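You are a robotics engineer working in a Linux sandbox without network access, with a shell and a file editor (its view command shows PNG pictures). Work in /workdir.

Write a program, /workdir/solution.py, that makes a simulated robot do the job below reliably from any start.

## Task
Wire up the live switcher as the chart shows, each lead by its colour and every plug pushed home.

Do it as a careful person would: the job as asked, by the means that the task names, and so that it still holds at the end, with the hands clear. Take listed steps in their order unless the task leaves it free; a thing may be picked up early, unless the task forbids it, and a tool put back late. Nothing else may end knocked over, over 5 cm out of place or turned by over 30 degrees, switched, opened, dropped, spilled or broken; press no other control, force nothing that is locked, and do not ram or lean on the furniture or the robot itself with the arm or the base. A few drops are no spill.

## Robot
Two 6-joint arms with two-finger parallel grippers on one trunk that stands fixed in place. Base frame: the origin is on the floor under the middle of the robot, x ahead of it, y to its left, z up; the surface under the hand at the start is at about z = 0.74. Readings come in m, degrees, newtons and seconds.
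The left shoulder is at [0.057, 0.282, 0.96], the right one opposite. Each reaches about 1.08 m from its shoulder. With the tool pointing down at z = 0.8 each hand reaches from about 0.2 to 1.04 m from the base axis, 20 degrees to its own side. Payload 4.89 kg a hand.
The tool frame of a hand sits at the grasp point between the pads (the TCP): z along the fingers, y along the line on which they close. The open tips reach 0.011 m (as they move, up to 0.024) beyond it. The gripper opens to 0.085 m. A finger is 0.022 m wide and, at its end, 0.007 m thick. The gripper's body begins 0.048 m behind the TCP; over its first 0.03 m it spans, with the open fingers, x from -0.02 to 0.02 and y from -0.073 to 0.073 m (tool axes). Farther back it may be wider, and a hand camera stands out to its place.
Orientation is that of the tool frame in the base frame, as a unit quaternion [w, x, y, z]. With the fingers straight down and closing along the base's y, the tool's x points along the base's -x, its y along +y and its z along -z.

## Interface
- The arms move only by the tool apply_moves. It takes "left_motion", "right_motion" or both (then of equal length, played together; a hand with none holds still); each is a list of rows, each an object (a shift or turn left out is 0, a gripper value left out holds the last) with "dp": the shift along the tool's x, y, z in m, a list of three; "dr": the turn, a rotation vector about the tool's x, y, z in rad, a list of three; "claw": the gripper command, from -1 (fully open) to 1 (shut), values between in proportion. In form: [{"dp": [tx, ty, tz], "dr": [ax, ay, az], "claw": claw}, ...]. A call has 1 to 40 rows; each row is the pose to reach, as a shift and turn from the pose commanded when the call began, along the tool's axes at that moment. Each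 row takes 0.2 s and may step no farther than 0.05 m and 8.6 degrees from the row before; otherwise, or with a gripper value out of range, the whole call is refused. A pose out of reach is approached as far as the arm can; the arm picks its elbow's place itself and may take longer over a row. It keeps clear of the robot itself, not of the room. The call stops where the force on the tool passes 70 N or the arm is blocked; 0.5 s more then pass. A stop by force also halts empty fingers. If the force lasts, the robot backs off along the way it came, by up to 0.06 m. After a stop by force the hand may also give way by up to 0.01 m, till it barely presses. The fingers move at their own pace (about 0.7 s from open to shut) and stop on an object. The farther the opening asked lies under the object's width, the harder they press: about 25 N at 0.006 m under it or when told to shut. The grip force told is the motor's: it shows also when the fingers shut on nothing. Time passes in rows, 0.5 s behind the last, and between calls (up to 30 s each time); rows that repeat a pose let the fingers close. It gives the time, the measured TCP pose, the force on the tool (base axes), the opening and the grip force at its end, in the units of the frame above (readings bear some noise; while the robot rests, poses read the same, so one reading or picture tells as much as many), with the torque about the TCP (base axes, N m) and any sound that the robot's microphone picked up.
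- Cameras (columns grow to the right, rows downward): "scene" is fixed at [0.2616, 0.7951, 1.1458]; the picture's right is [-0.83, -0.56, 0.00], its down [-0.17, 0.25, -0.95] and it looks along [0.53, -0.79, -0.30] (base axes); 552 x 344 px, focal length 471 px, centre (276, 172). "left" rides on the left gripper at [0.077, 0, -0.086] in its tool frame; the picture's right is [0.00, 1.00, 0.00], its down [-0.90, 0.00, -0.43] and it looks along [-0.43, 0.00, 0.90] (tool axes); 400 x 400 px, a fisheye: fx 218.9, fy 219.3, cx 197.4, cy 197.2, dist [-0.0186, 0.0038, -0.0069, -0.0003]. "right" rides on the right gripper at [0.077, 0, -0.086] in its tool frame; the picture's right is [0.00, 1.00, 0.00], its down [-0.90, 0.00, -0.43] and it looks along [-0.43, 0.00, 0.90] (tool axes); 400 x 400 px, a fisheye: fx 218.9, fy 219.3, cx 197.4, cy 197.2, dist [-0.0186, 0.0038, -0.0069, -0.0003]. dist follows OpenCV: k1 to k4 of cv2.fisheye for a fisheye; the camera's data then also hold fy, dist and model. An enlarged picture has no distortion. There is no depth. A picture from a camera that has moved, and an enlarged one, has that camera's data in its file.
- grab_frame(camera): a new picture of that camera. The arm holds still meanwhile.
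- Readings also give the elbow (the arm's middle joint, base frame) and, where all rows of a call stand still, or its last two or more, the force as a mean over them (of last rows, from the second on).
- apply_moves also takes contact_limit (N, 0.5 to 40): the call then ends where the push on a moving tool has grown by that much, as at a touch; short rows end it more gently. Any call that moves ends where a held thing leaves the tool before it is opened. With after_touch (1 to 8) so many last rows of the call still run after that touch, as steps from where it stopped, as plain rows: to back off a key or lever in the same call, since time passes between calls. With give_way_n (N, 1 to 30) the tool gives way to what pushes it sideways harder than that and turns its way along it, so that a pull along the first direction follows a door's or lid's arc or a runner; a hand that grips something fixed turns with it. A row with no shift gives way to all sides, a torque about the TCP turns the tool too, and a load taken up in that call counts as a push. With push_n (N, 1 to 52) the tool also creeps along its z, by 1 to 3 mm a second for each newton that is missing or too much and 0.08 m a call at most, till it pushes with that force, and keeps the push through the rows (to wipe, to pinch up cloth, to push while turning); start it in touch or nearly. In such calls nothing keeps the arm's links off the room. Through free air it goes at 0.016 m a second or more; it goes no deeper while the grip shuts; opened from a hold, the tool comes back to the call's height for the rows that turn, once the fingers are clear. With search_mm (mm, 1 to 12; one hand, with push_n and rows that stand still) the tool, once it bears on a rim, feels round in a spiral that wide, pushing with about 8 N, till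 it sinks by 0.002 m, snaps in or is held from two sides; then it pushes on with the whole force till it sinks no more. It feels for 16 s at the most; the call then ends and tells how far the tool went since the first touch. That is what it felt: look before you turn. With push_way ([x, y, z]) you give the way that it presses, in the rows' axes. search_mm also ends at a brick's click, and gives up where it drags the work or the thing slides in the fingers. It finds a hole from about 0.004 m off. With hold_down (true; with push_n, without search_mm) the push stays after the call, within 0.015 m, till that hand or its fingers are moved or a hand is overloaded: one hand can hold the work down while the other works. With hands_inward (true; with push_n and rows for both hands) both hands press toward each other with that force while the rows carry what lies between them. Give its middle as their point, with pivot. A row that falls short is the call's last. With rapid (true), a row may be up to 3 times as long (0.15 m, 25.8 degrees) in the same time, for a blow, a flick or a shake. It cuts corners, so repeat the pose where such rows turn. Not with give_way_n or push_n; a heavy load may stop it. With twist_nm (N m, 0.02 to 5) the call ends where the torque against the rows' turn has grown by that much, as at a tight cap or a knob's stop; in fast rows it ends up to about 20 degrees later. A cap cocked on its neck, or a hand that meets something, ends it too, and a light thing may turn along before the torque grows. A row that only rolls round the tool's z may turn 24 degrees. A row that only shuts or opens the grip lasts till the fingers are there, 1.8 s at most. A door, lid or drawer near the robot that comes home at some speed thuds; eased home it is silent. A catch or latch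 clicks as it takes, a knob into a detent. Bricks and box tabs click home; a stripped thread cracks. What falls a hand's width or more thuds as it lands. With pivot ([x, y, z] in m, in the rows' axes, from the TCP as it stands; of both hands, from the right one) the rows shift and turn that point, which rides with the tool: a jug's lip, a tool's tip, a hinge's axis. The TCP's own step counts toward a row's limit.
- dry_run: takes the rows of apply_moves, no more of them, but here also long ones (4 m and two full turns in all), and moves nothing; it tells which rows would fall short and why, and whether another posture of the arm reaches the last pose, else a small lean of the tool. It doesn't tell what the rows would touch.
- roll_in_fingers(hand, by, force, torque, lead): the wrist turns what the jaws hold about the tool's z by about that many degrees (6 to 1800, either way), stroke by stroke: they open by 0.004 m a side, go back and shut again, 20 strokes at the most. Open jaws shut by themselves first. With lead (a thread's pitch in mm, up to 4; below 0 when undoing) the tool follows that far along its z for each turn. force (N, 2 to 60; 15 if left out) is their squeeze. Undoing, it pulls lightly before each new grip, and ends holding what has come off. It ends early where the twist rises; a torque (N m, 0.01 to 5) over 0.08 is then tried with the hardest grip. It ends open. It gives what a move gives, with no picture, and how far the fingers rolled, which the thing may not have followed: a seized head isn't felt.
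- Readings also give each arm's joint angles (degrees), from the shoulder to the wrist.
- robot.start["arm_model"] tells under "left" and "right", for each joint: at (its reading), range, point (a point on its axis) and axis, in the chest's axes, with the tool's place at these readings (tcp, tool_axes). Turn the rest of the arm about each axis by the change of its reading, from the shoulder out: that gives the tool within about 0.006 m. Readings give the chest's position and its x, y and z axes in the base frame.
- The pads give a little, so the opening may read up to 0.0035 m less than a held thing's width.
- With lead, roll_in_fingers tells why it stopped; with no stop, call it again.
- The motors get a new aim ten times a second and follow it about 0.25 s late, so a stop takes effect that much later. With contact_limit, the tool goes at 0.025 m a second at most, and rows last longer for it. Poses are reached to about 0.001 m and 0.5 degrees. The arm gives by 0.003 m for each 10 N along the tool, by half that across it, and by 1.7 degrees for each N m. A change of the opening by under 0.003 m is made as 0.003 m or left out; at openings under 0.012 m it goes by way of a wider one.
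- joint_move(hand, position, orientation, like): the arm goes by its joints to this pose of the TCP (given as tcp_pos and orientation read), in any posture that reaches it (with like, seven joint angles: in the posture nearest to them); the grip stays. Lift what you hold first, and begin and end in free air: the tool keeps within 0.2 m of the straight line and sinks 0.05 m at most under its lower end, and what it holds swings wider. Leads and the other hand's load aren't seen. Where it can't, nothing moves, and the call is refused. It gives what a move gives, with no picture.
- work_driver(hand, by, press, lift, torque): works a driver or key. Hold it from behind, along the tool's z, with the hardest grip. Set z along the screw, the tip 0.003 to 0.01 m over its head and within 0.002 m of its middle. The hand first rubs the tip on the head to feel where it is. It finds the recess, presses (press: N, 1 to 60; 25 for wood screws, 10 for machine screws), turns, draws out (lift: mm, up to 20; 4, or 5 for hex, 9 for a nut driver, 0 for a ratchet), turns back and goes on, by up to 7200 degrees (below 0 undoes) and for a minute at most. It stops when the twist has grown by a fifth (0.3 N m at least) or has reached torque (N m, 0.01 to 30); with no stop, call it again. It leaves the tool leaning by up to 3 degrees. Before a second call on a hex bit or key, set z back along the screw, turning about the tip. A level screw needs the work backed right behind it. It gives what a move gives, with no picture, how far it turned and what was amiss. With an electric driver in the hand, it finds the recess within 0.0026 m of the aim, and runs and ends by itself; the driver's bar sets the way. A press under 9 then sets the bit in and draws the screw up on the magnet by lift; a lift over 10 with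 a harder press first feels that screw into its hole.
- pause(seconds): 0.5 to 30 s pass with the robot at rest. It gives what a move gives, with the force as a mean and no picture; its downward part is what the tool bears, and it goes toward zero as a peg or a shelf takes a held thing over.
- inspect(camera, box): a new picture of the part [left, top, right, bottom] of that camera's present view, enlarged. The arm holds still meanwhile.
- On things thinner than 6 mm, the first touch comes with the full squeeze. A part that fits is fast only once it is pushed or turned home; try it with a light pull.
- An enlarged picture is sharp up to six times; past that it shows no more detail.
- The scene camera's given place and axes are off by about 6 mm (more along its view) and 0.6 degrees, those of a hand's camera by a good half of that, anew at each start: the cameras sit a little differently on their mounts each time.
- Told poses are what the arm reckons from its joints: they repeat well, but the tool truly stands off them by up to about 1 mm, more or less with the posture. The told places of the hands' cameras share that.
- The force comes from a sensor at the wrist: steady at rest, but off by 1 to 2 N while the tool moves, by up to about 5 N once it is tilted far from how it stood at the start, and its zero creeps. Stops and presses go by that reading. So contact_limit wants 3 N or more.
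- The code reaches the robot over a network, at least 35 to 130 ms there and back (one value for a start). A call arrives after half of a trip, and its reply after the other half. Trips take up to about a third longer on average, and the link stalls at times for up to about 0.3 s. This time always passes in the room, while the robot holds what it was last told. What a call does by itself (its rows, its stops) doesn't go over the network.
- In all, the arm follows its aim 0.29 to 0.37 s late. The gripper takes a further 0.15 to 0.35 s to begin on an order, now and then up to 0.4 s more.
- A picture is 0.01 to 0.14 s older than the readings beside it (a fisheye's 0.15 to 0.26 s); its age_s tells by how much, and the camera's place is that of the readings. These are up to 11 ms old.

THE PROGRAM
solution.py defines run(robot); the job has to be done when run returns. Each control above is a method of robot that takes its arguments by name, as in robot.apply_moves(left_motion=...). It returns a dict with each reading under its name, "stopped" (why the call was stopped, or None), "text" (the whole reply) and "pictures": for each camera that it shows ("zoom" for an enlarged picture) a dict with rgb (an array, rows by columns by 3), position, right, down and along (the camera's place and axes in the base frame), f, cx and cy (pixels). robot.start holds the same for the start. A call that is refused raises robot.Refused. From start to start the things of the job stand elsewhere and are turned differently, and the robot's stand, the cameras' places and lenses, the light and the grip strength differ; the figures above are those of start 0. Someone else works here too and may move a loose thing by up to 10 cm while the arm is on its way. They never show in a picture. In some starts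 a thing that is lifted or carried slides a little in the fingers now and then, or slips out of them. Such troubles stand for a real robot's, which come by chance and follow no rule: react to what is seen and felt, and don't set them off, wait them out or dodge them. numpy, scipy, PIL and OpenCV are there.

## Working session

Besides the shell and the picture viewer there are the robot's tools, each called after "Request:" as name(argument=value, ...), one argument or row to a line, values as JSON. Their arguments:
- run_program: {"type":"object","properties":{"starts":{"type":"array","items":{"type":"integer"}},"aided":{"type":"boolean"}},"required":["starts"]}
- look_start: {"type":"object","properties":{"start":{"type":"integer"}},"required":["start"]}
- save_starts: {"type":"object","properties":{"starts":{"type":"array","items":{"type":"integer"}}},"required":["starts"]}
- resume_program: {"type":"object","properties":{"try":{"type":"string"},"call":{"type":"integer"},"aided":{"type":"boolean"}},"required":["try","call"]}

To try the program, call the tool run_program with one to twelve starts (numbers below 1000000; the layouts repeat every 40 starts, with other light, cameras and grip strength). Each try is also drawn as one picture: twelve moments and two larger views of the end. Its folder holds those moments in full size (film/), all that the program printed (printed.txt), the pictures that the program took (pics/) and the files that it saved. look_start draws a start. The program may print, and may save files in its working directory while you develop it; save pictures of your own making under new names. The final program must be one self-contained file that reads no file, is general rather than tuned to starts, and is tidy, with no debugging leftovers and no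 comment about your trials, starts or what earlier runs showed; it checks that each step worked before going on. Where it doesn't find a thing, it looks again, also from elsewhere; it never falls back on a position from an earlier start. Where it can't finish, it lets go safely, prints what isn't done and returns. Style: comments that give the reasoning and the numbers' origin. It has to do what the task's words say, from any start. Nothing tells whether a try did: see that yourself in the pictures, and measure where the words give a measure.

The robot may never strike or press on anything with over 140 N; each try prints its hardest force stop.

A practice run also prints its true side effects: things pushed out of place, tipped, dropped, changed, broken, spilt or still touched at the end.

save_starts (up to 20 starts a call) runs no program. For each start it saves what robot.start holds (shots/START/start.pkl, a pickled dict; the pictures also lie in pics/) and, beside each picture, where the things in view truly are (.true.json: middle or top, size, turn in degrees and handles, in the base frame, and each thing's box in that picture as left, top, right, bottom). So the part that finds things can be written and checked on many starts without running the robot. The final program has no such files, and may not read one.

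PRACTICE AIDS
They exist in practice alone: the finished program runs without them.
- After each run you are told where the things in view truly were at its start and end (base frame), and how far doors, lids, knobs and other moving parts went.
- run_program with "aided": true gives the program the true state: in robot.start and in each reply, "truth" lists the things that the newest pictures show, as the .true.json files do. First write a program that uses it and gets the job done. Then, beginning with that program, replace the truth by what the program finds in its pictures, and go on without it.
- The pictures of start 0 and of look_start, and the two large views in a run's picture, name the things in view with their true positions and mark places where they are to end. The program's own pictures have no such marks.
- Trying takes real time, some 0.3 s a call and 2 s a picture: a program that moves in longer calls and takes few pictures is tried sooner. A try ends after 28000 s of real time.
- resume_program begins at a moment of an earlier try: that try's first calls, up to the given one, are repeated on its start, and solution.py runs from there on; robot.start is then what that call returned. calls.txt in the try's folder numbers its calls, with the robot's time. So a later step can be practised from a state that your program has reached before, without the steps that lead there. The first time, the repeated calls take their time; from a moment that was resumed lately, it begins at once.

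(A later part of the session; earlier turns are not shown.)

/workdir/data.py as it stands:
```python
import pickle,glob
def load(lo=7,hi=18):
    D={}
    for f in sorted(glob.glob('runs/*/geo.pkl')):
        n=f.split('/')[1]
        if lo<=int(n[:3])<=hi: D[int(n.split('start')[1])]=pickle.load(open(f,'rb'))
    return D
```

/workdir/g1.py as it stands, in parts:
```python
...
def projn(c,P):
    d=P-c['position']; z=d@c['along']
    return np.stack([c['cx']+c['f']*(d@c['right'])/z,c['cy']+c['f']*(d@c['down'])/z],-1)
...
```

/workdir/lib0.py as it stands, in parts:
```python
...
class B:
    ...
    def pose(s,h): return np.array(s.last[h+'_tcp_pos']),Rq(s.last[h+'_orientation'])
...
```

View /workdir/v/fingers.png

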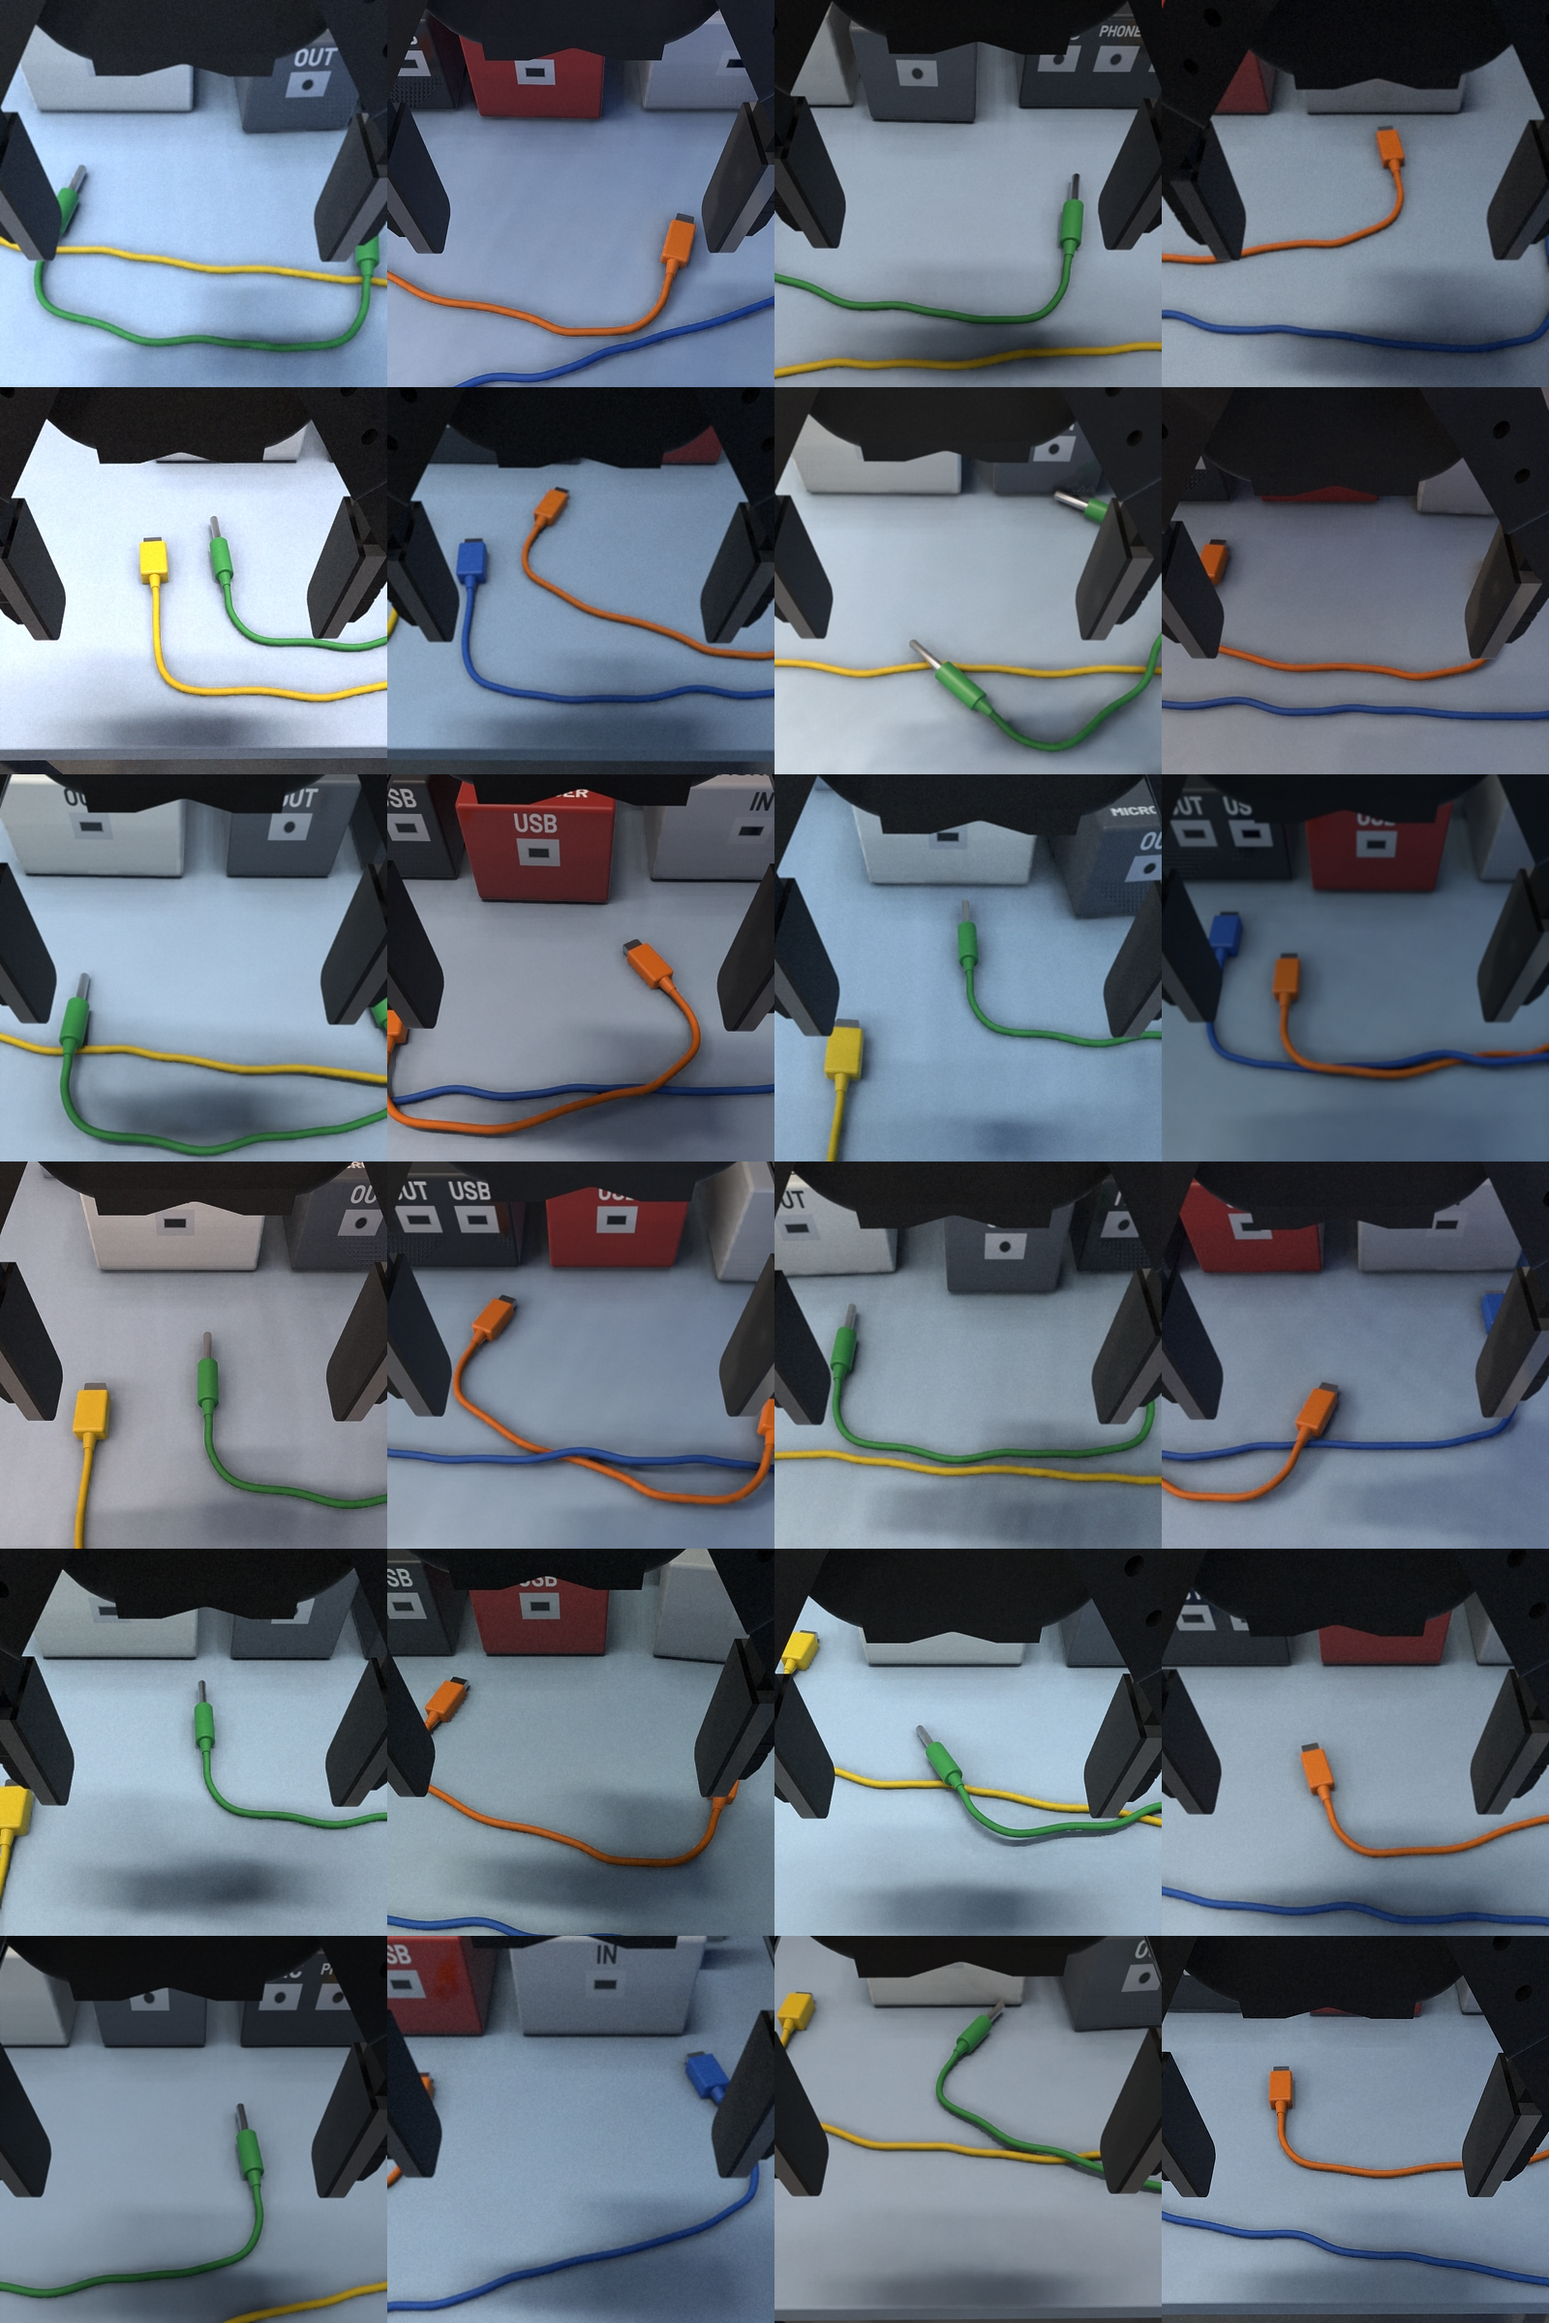

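View /workdir/v/sockets.png

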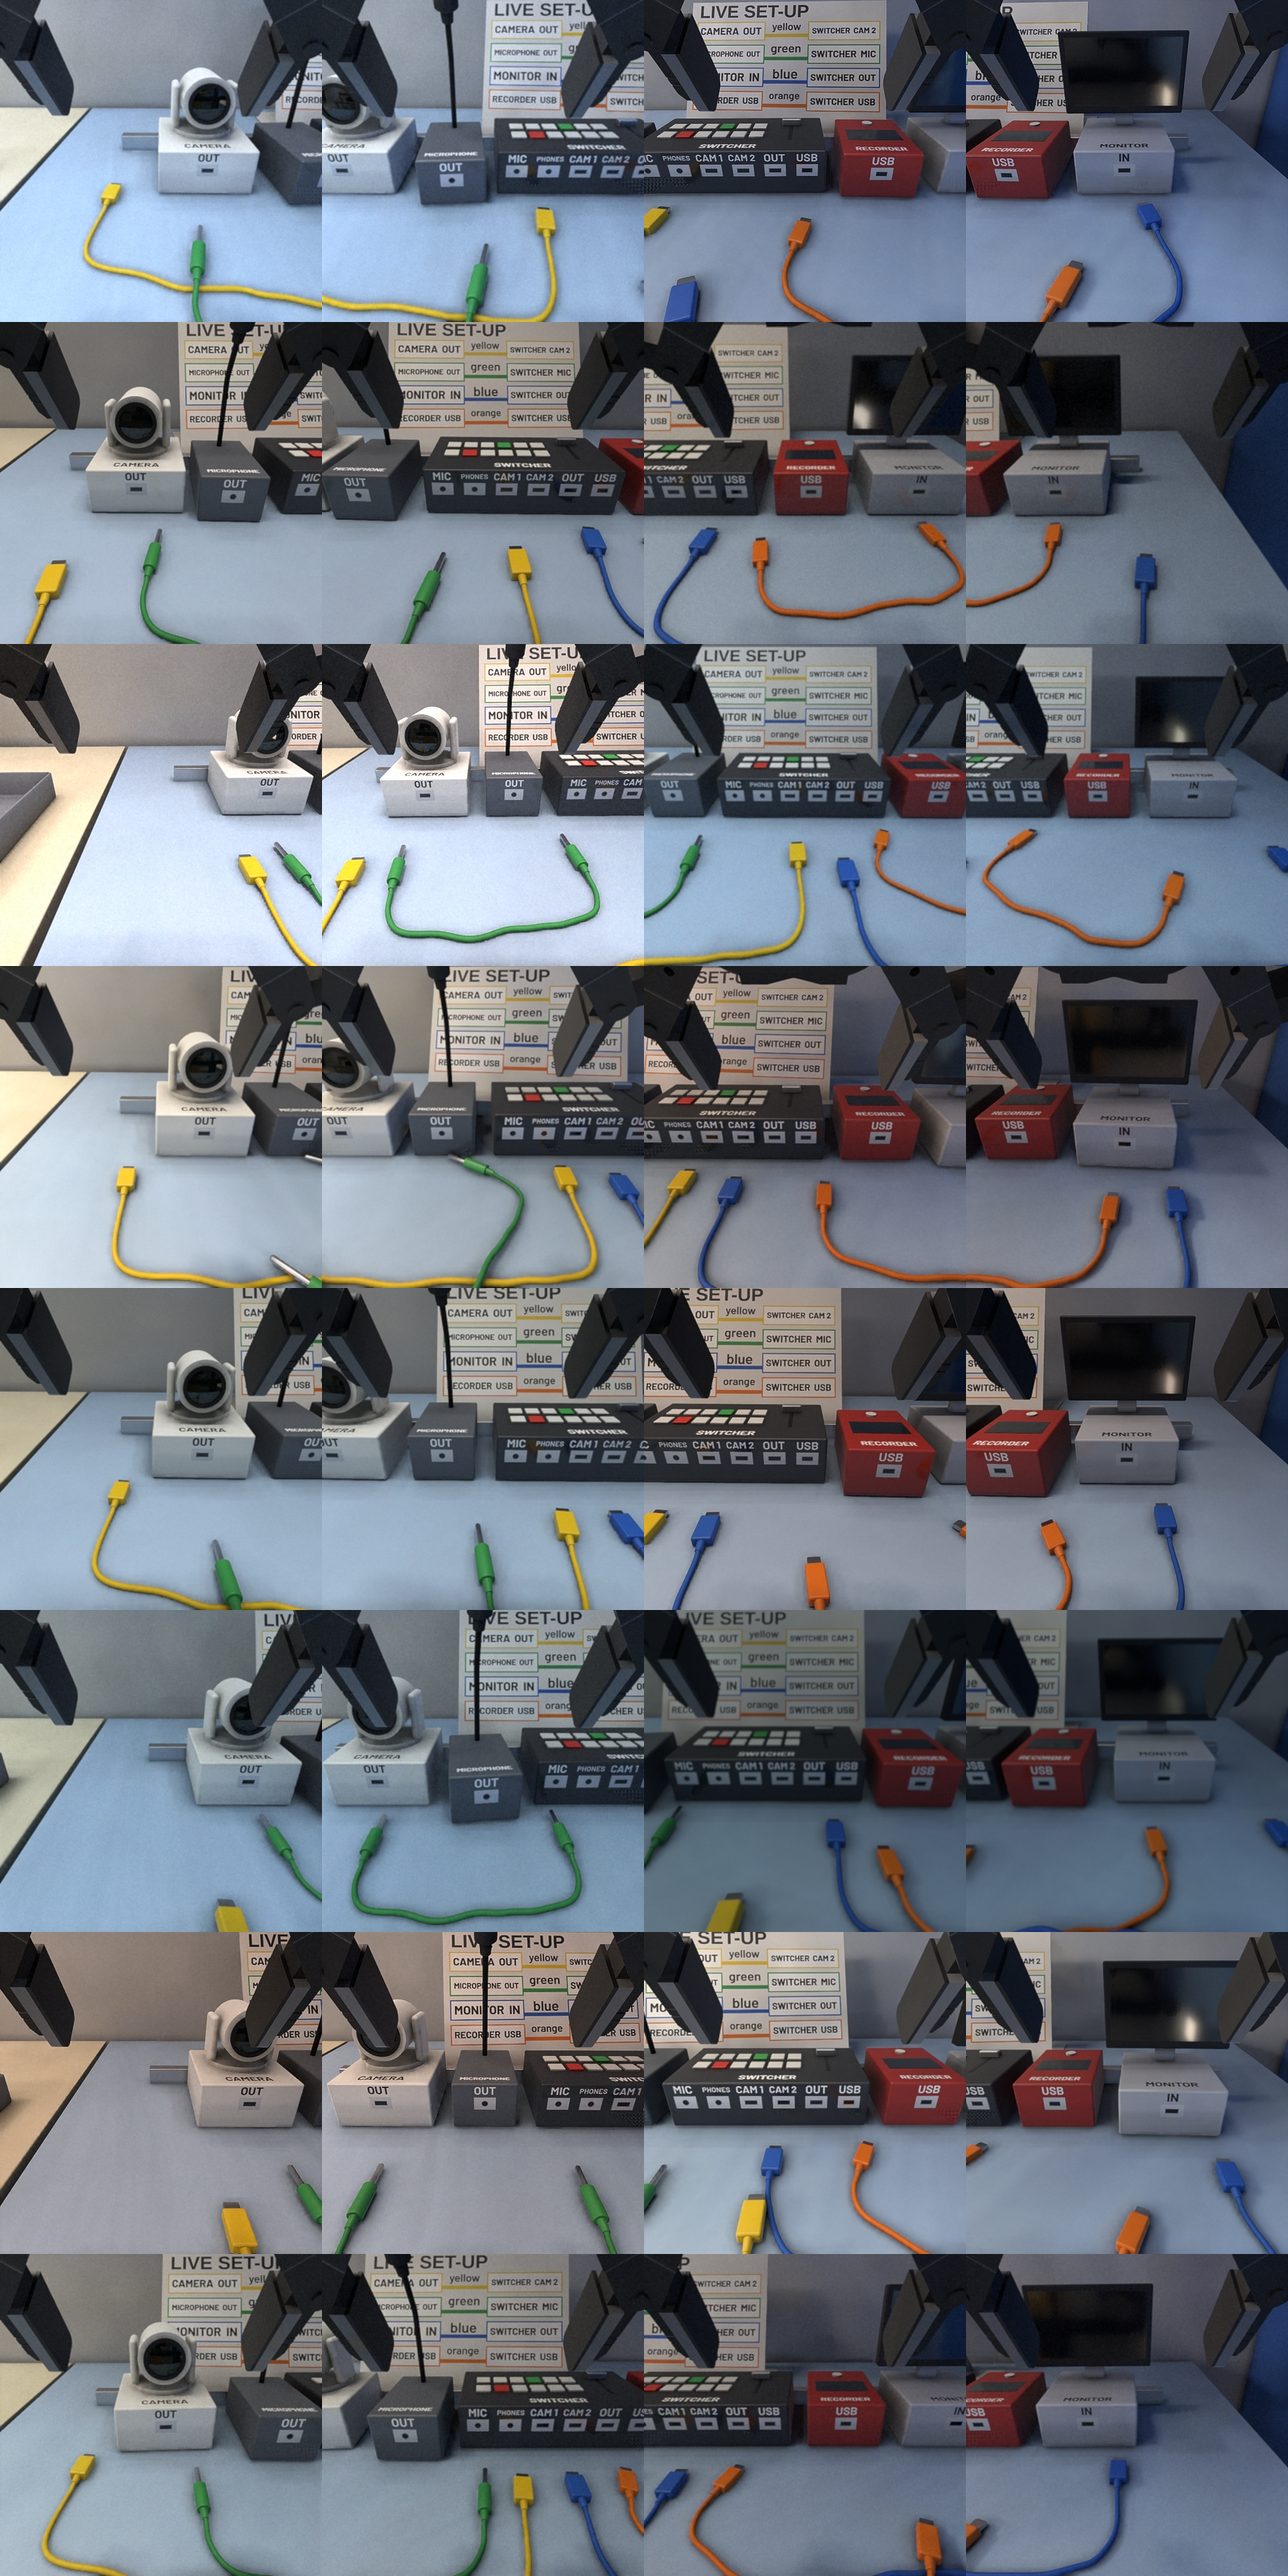

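View /workdir/v/chart.png

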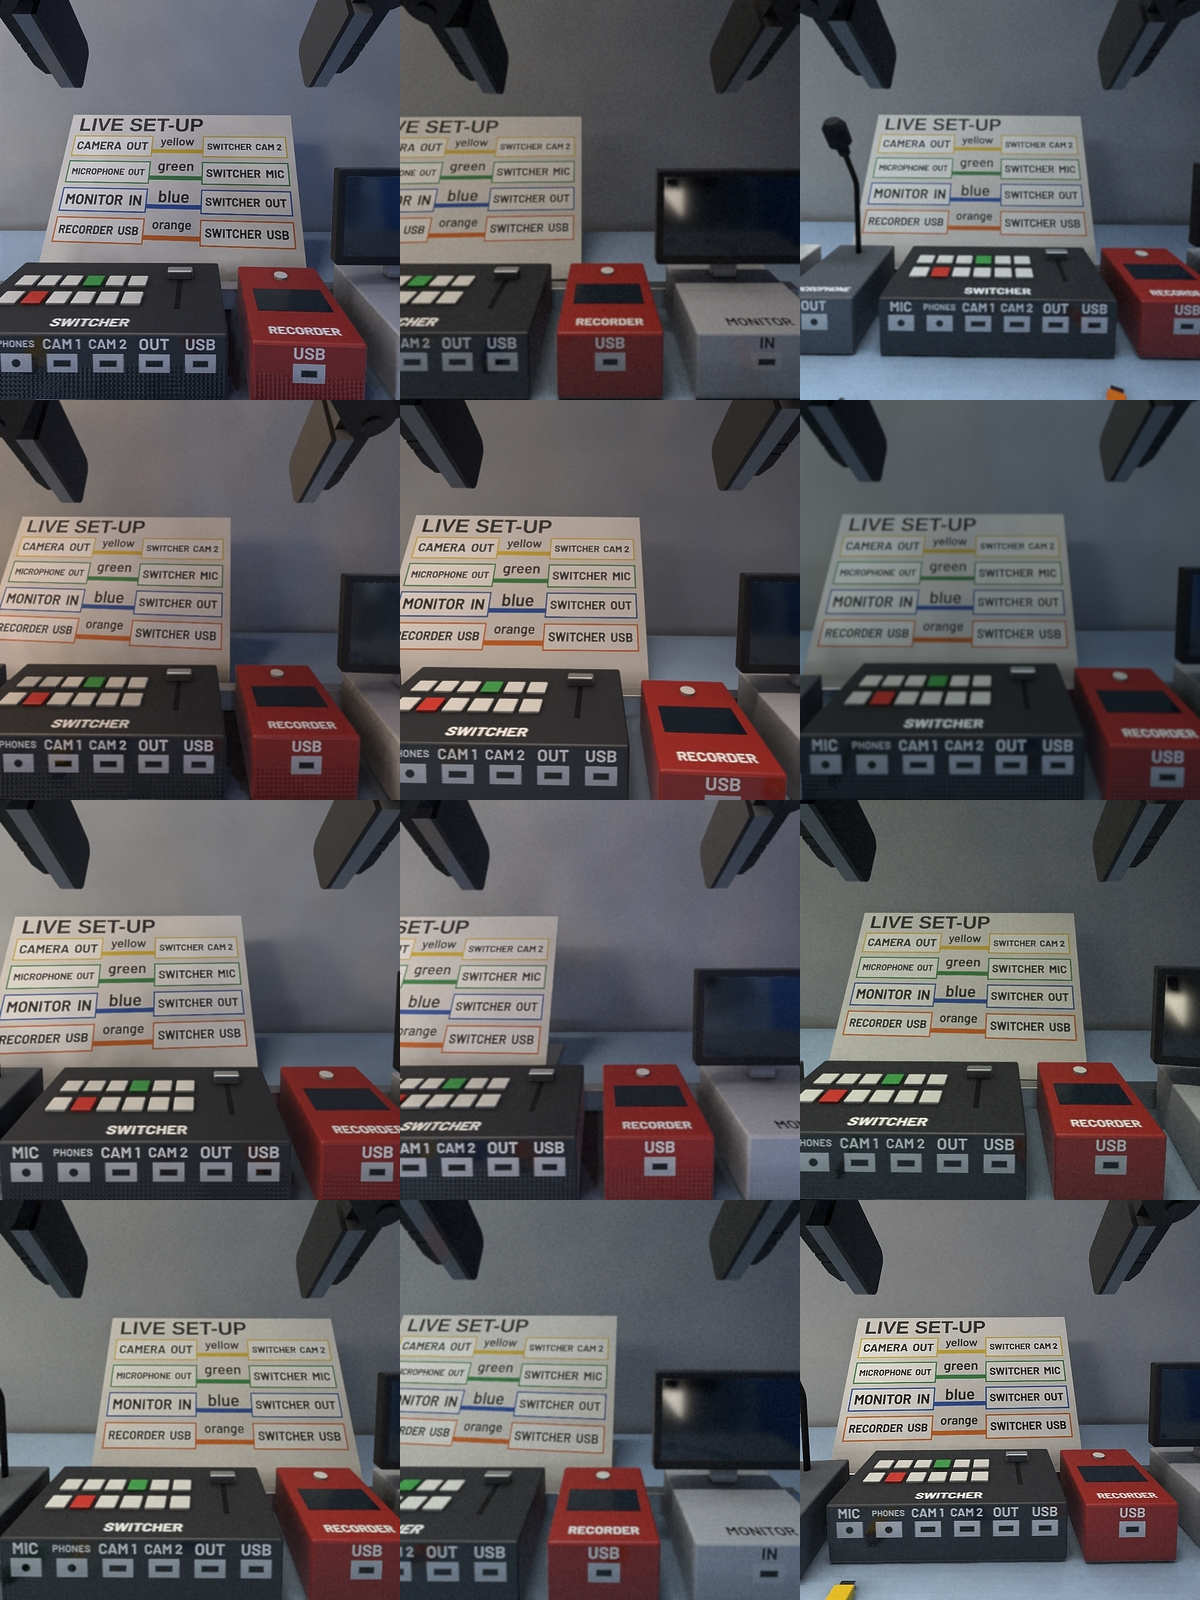

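```bash
cd /workdir
sed -i 's/hi=18/hi=7/' data.py
mkdir -p src; cat > src/10_geom.py <<'E'
import base64
import zlib
from dataclasses import dataclass

import cv2
import numpy as np
from scipy import ndimage
from scipy.spatial.transform import Rotation

UP = np.array([0.0, 0.0, 1.0])


# ---------------------------------------------------------------- geometry

def turn(axis, degrees):
    return Rotation.from_euler(axis, degrees, degrees=True).as_matrix()


def heading(degrees):
    return turn("z", degrees)[:, 0]


def tool_axes(yaw, lean):
    """Fingers down and closing across `yaw`, their tips swung ahead by `lean`."""
    return turn("z", yaw) @ turn("y", -lean) @ np.diag([-1.0, 1.0, -1.0])


class Pose:
    """A frame: origin p, axes in the columns of R."""

    def __init__(self, p, R=np.eye(3)):
        self.p, self.R = np.array(p, float), np.array(R, float)

    def __call__(self, points):
        return np.asarray(points) @ self.R.T + self.p

    def __mul__(self, other):
        return Pose(self(other.p), self.R @ other.R)

    def inverse(self):
        return Pose(-self.R.T @ self.p, self.R.T)

    def shifted(self, by):
        return Pose(self.p + by, self.R)

    def nudged(self, six):
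        """Shifted and turned along its own axes."""
        return self * Pose(six[:3], Rotation.from_rotvec(six[3:6]).as_matrix())

    @property
    def yaw(self):
        return np.degrees(np.arctan2(self.R[1, 0], self.R[0, 0]))


def gap_between(a, b):
    """Distance (m) and angle (degrees) from one pose to another."""
    return np.linalg.norm(a.p - b.p), np.degrees(Rotation.from_matrix(a.R.T @ b.R).magnitude())


def grid(*ranges):
    """All combinations of the given coordinates; the last axis holds the point."""
    return np.stack(np.meshgrid(*ranges, indexing="ij"), -1).squeeze()


class View:
    """A picture with its camera. `shift` corrects the told place of the camera."""

    def __init__(self, picture, shift=0.0):
        self.rgb = picture["rgb"].astype(np.float32)
        self.place = np.array(picture["position"]) + shift
        self.axes = np.array([picture[k] for k in ("right", "down", "along")])
        self.focal = np.array([picture["f"], picture.get("fy", picture["f"])])
        self.centre = np.array([picture["cx"], picture["cy"]]) - 0.5    # pixel middles are whole
        self.dist = picture["dist"] if picture.get("model") == "fisheye" else None

    def project(self, points):
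        seen = (np.asarray(points) - self.place) @ self.axes.T
        if self.dist is None:
            return self.centre + self.focal * seen[..., :2] / np.maximum(seen[..., 2:], 1e-3)
        radius = np.linalg.norm(seen[..., :2], axis=-1, keepdims=True) + 1e-9
        angle = np.arctan2(radius, seen[..., 2:])
        bent = angle * (1 + sum(k * angle ** (2 * i + 2) for i, k in enumerate(self.dist)))
        return self.centre + self.focal * seen[..., :2] * bent / radius

    def ray(self, pixel):
        """Direction of sight through pixels of an enlarged (undistorted) picture."""
        return (np.asarray(pixel) - self.centre) / self.focal @ self.axes[:2] + self.axes[2]

    def on_level(self, pixel, z):
        ray = self.ray(pixel)
        return self.place + ray * (z - self.place[2]) / ray[..., 2:]

    def scale(self, point):
        """Pixels per metre at a point."""
        return self.focal[0] / ((point - self.place) @ self.axes[2])

    def shows(self, pixels):
        return np.all((pixels >= 0) & (pixels <= np.array(self.rgb.shape[1::-1]) - 1), axis=-1)

    def look_up(self, image, points):
        return sample(image, self.project(points))


def sample(image, pixels):
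    """Bilinear values at pixel positions; the border's value outside the image."""
    where = [pixels[..., 1], pixels[..., 0]]
    if image.ndim == 2:
        return ndimage.map_coordinates(image, where, order=1, mode="nearest")
    return np.stack([sample(image[..., c], pixels) for c in range(image.shape[2])], -1)


def blur(image, sigma):
    return cv2.GaussianBlur(image, (0, 0), sigma)


# ---------------------------------------------------------------- fitting outlines

def edge_offsets(image, pixels, normals, reach):
    """Where along each normal the image falls most steeply, and by how much it falls."""
    steps = np.arange(-reach - 3, reach + 3.01, 0.5)
    tangents = normals[:, ::-1] * [1, -1]
    line = pixels[:, None] + steps[:, None] * normals[:, None]
    profile = np.mean([sample(image, line + k * tangents[:, None]) for k in (-1.5, 0, 1.5)], 0)
    slope = -ndimage.gaussian_filter1d(profile, 2.0, axis=1, order=1, mode="nearest")
    # Of two like edges the one nearer to the expected place wins.
    best = 6 + np.argmax((slope * (1 - 0.4 * (steps / (reach + 3)) ** 2))[:, 6:-6], axis=1)
    rows = np.arange(len(pixels))
    before, at, after = (slope[rows, best + k] for k in (-1, 0, 1))
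    between = np.clip(0.5 * (after - before) / np.maximum(2 * at - before - after, 1e-9), -1, 1)
    fall = profile[rows, best - 6] - profile[rows, best + 6]
    return steps[best] + 0.5 * between, np.where((at >= before) & (at >= after), fall, 0)


def fit_pose(view, image, outline, guess, spread, reaches, least_fall):
    """Moves a model until its outline lies on the edges in `image`.

    `outline(view, pose)` gives points of the model and the picture directions in which the image
    should fall there. `spread` is how far the guess may be off, in the model's own axes (3 x m,
    3 x rad); `reaches` (m) are the shrinking distances within which edges are sought. Gives the
    pose and the share of the outline that lies on an edge.
    """
    scale, x, share = view.scale(guess.p), np.zeros(6), 0.0
    for reach in reaches:
        points, normals = outline(view, guess.nudged(x))
        pixels = view.project(guess.nudged(x)(points))
        offsets, fall = edge_offsets(image, pixels, normals, max(reach * scale, 2.0))
        good = (fall > least_fall) & view.shows(pixels)
        if good.sum() < 8:
            return guess.nudged(x), 0.0
        edges = pixels + offsets[:, None] * normals

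        def misses(six):
            return np.sum((view.project(guess.nudged(six)(points)) - edges) * normals, 1)[good]

        tolerance = max(reach * scale / 4, 0.6)
        slopes = np.stack([(misses(x + d) - misses(x)) / 1e-5 for d in 1e-5 * np.eye(6)], 1)
        for _ in range(5):
            miss = misses(x)
            # Neighbouring points err alike, so each counts as if it were three tolerances unsure.
            weight = 1 / (1 + (miss / tolerance) ** 2) ** 2 / (3 * tolerance) ** 2
            prior = 1 / np.square(spread)
            x = x - np.linalg.solve(slopes.T * weight @ slopes + np.diag(prior),
                                    slopes.T @ (weight * miss) + prior * x)
        share = np.sum(np.abs(misses(x)) < max(1.2, 0.0003 * scale)) / len(points)
    return guess.nudged(x), share


def along_segments(view, pose, starts, ends, spacing):
    """Points on line segments of a model, with their directions turned a quarter in the picture."""
    points, normals = [], []
    for a, b, along in zip(starts, ends, view.project(pose(ends)) - view.project(pose(starts))):
        count = max(1, round(np.linalg.norm(b - a) / spacing))
        points.append(a + (np.arange(count)[:, None] + 0.5) / count * (b - a))
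        normals.append(np.tile([along[1], -along[0]] / (np.linalg.norm(along) + 1e-9), (count, 1)))
    return np.vstack(points), np.vstack(normals)
E
cat > t1.py <<'E'
exec(open('src/10_geom.py').read())
from data import *; from mont import mont
D=load()
im=np.zeros((900,1400,3),np.uint8)
for s in D:
  for h,c,(p,R) in D[s]['fingers']:
    v=View(c); T=Pose(p,R)
    print(s,h,T.inverse()(v.place).round(4),(v.axes@R)[2].round(2),c['f'],end=' | ')
    for k,sg in enumerate((-1,1)):
        G=grid(np.arange(-.0225,.0225,5e-5),[sg*.04255],np.arange(-.015,.02,5e-5))
        g=v.look_up(v.rgb.mean(2),T(G))
        if s==0 and h=='left': im[:,k*700:k*700+700]=g[...,None]
        e=cv2.Canny(blur(np.log(g+5)*80,3).astype(np.uint8),8,20)
        if s in (1,3,6,8): im[:,k*700:k*700+700][e>0]=[(255,0,0),(0,255,0),(0,0,255),(255,255,0),(0,255,255)][s%5]
im[::100,::3]=255; im[::3,::100]=255
cv2.imwrite('v/a.png',im)
print()
for s in D:
  o=''
  for h,c,_ in D[s]['survey']:
    v=View(c); G=grid(np.arange(.68,.8,.005),v.place[1]+np.arange(-.15,.15,.005),[.74]); tab=np.median(v.look_up(v.rgb,G).reshape(-1,3),0)
    o+=' T%s'%tab.astype(int)
    seen=set()
    for t in D[s]['truth']:
        if 'plug' in t['name'] and (t['name'][0] in 'yg')==(h=='left') and t['name'] not in seen:
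            seen.add(t['name']); col=v.look_up(v.rgb,np.array([t['centre']])-[0.008*(t['name'][0]=='g'),0,0])[0]
            l=np.log((col+8)/(tab+8)); o+=' %s%s(%.2f %.2f)'%(t['name'][0],col.astype(int),l[0]-l[1],l[2]-l[1])
  print(o)
E
python3 t1.py
```

```text
0 left [ 0.0771 -0.0001 -0.0861] [-0.43 -0.    0.9 ] 385.4 | 0 right [ 0.0769 -0.0003 -0.0862] [-0.43  0.    0.9 ] 385.4 | 1 left [ 0.0762  0.     -0.0863] [-0.43  0.    0.9 ] 385.4 | 1 right [ 0.0766  0.0002 -0.0857] [-0.43 -0.    0.9 ] 385.4 | 11 left [ 0.0756  0.0004 -0.0838] [-0.43 -0.    0.9 ] 385.4 | 11 right [ 0.0743 -0.     -0.0799] [-0.43 -0.    0.9 ] 385.4 | 13 left [ 0.0762  0.0007 -0.0857] [-0.43 -0.    0.9 ] 385.4 | 13 right [ 0.0769 -0.0001 -0.0839] [-0.43 -0.    0.9 ] 385.4 | 16 left [ 0.0764  0.0001 -0.0861] [-0.43  0.    0.9 ] 385.4 | 16 right [ 0.077  -0.0001 -0.0855] [-0.43  0.    0.9 ] 385.4 | 19 left [ 0.0769 -0.0006 -0.0859] [-0.43 -0.    0.9 ] 385.4 | 19 right [ 0.0764 -0.0001 -0.0859] [-0.43 -0.    0.9 ] 385.4 | 21 left [ 0.0764  0.0001 -0.0859] [-0.43 -0.    0.9 ] 385.4 | 21 right [ 0.0768  0.0002 -0.0865] [-0.43 -0.    0.9 ] 385.4 | 25 left [ 0.0763  0.0002 -0.0861] [-0.43  0.    0.9 ] 385.4 | 25 right [ 0.0771  0.0004 -0.0863] [-0.43 -0.    0.9 ] 385.4 | 27 left [ 0.0765  0.0006 -0.0859] [-0.43 -0.    0.9 ] 385.4 | 27 right [ 0.0773 -0.0001 -0.0863] [-0.43 -0.    0.9 ] 385.4 | 3 left [ 0.0764  0.0004 -0.0859] [-0.43  0.    0.9 ] 385.4 | 3 right [ 0.077   0.0003 -0.0865] [-0.43 -0.    0.9 ] 385.4 | 6 left [ 0.0766 -0.0007 -0.0865] [-0.43 -0.    0.9 ] 385.4 | 6 right [ 0.0763  0.0002 -0.086 ] [-0.43 -0.    0.9 ] 385.4 | 8 left [ 0.0769  0.0003 -0.086 ] [-0.43  0.    0.9 ] 385.4 | 8 right [ 0.0771 -0.0002 -0.0865] [-0.43  0.    0.9 ] 385.4 | 
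 T[154 180 212] y[253 226  79](0.26 -1.14) g[ 72 141  99](-0.47 -0.49) T[125 141 170] b[ 96 120 188](-0.09 0.25) o[195 110  64](0.66 -0.66)
 T[147 159 173] y[237 200  66](0.24 -1.10) g[ 78 138  83](-0.46 -0.55) T[134 139 152] b[ 92 119 170](-0.21 0.25) o[202 144 119](0.35 -0.27)
 T[184 194 214] y[241 189  60](0.28 -1.15) g[ 90 165  97](-0.51 -0.59) T[114 132 160] b[ 74 111 197](-0.22 0.36) o[211 117  55](0.70 -0.86)
 T[161 170 178] y[253 216  89](0.21 -0.88) g[111 149 120](-0.22 -0.25) T[126 127 142] b[ 73  86 133](-0.13 0.31) o[180  92  48](0.64 -0.68)
 T[149 169 189] y[209 182  62](0.25 -1.11) g[36 87 50](-0.63 -0.59) T[137 141 153] b[ 37  60 118](-0.40 0.53) o[242 134  72](0.59 -0.65)
 T[124 153 178] y[178 161  66](0.29 -0.97) g[ 69 143  90](-0.47 -0.58) T[ 87 105 127] b[ 43  70 129](-0.25 0.38) o[148  81  38](0.73 -0.84)
 T[138 142 149] y[237 183  79](0.27 -0.83) g[ 73 123  71](-0.45 -0.55) T[127 138 158] b[ 69  94 157](-0.21 0.35) o[197 102  50](0.69 -0.78)
 T[128 141 152] y[218 188  70](0.23 -0.99) g[ 50 106  59](-0.59 -0.60) T[115 129 149] b[ 67  88 146](-0.14 0.34) o[190 102  54](0.69 -0.71)
 T[139 158 172] y[176 149  54](0.28 -1.01) g[ 46 105  58](-0.60 -0.61) T[132 142 150] b[ 42  74 130](-0.42 0.46) o[182 105  51](0.59 -0.70)
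 T[183 207 226] y[90 85 58](0.17 -0.43) g[ 67 147  79](-0.60 -0.66) T[145 158 175] b[ 84 123 199](-0.28 0.35) o[223 131  74](0.59 -0.62)
 T[143 159 176] y[211 182  70](0.24 -0.99) g[ 58 121  70](-0.57 -0.60) T[138 160 184] b[ 35  64 125](-0.38 0.47) o[115  77  57](0.50 -0.41)
 T[132 141 150] y[23 23 24](0.05 -0.04) g[41 91 47](-0.65 -0.65) T[125 139 160] b[ 52  82 149](-0.30 0.42) o[176  97  55](0.65 -0.65)
```

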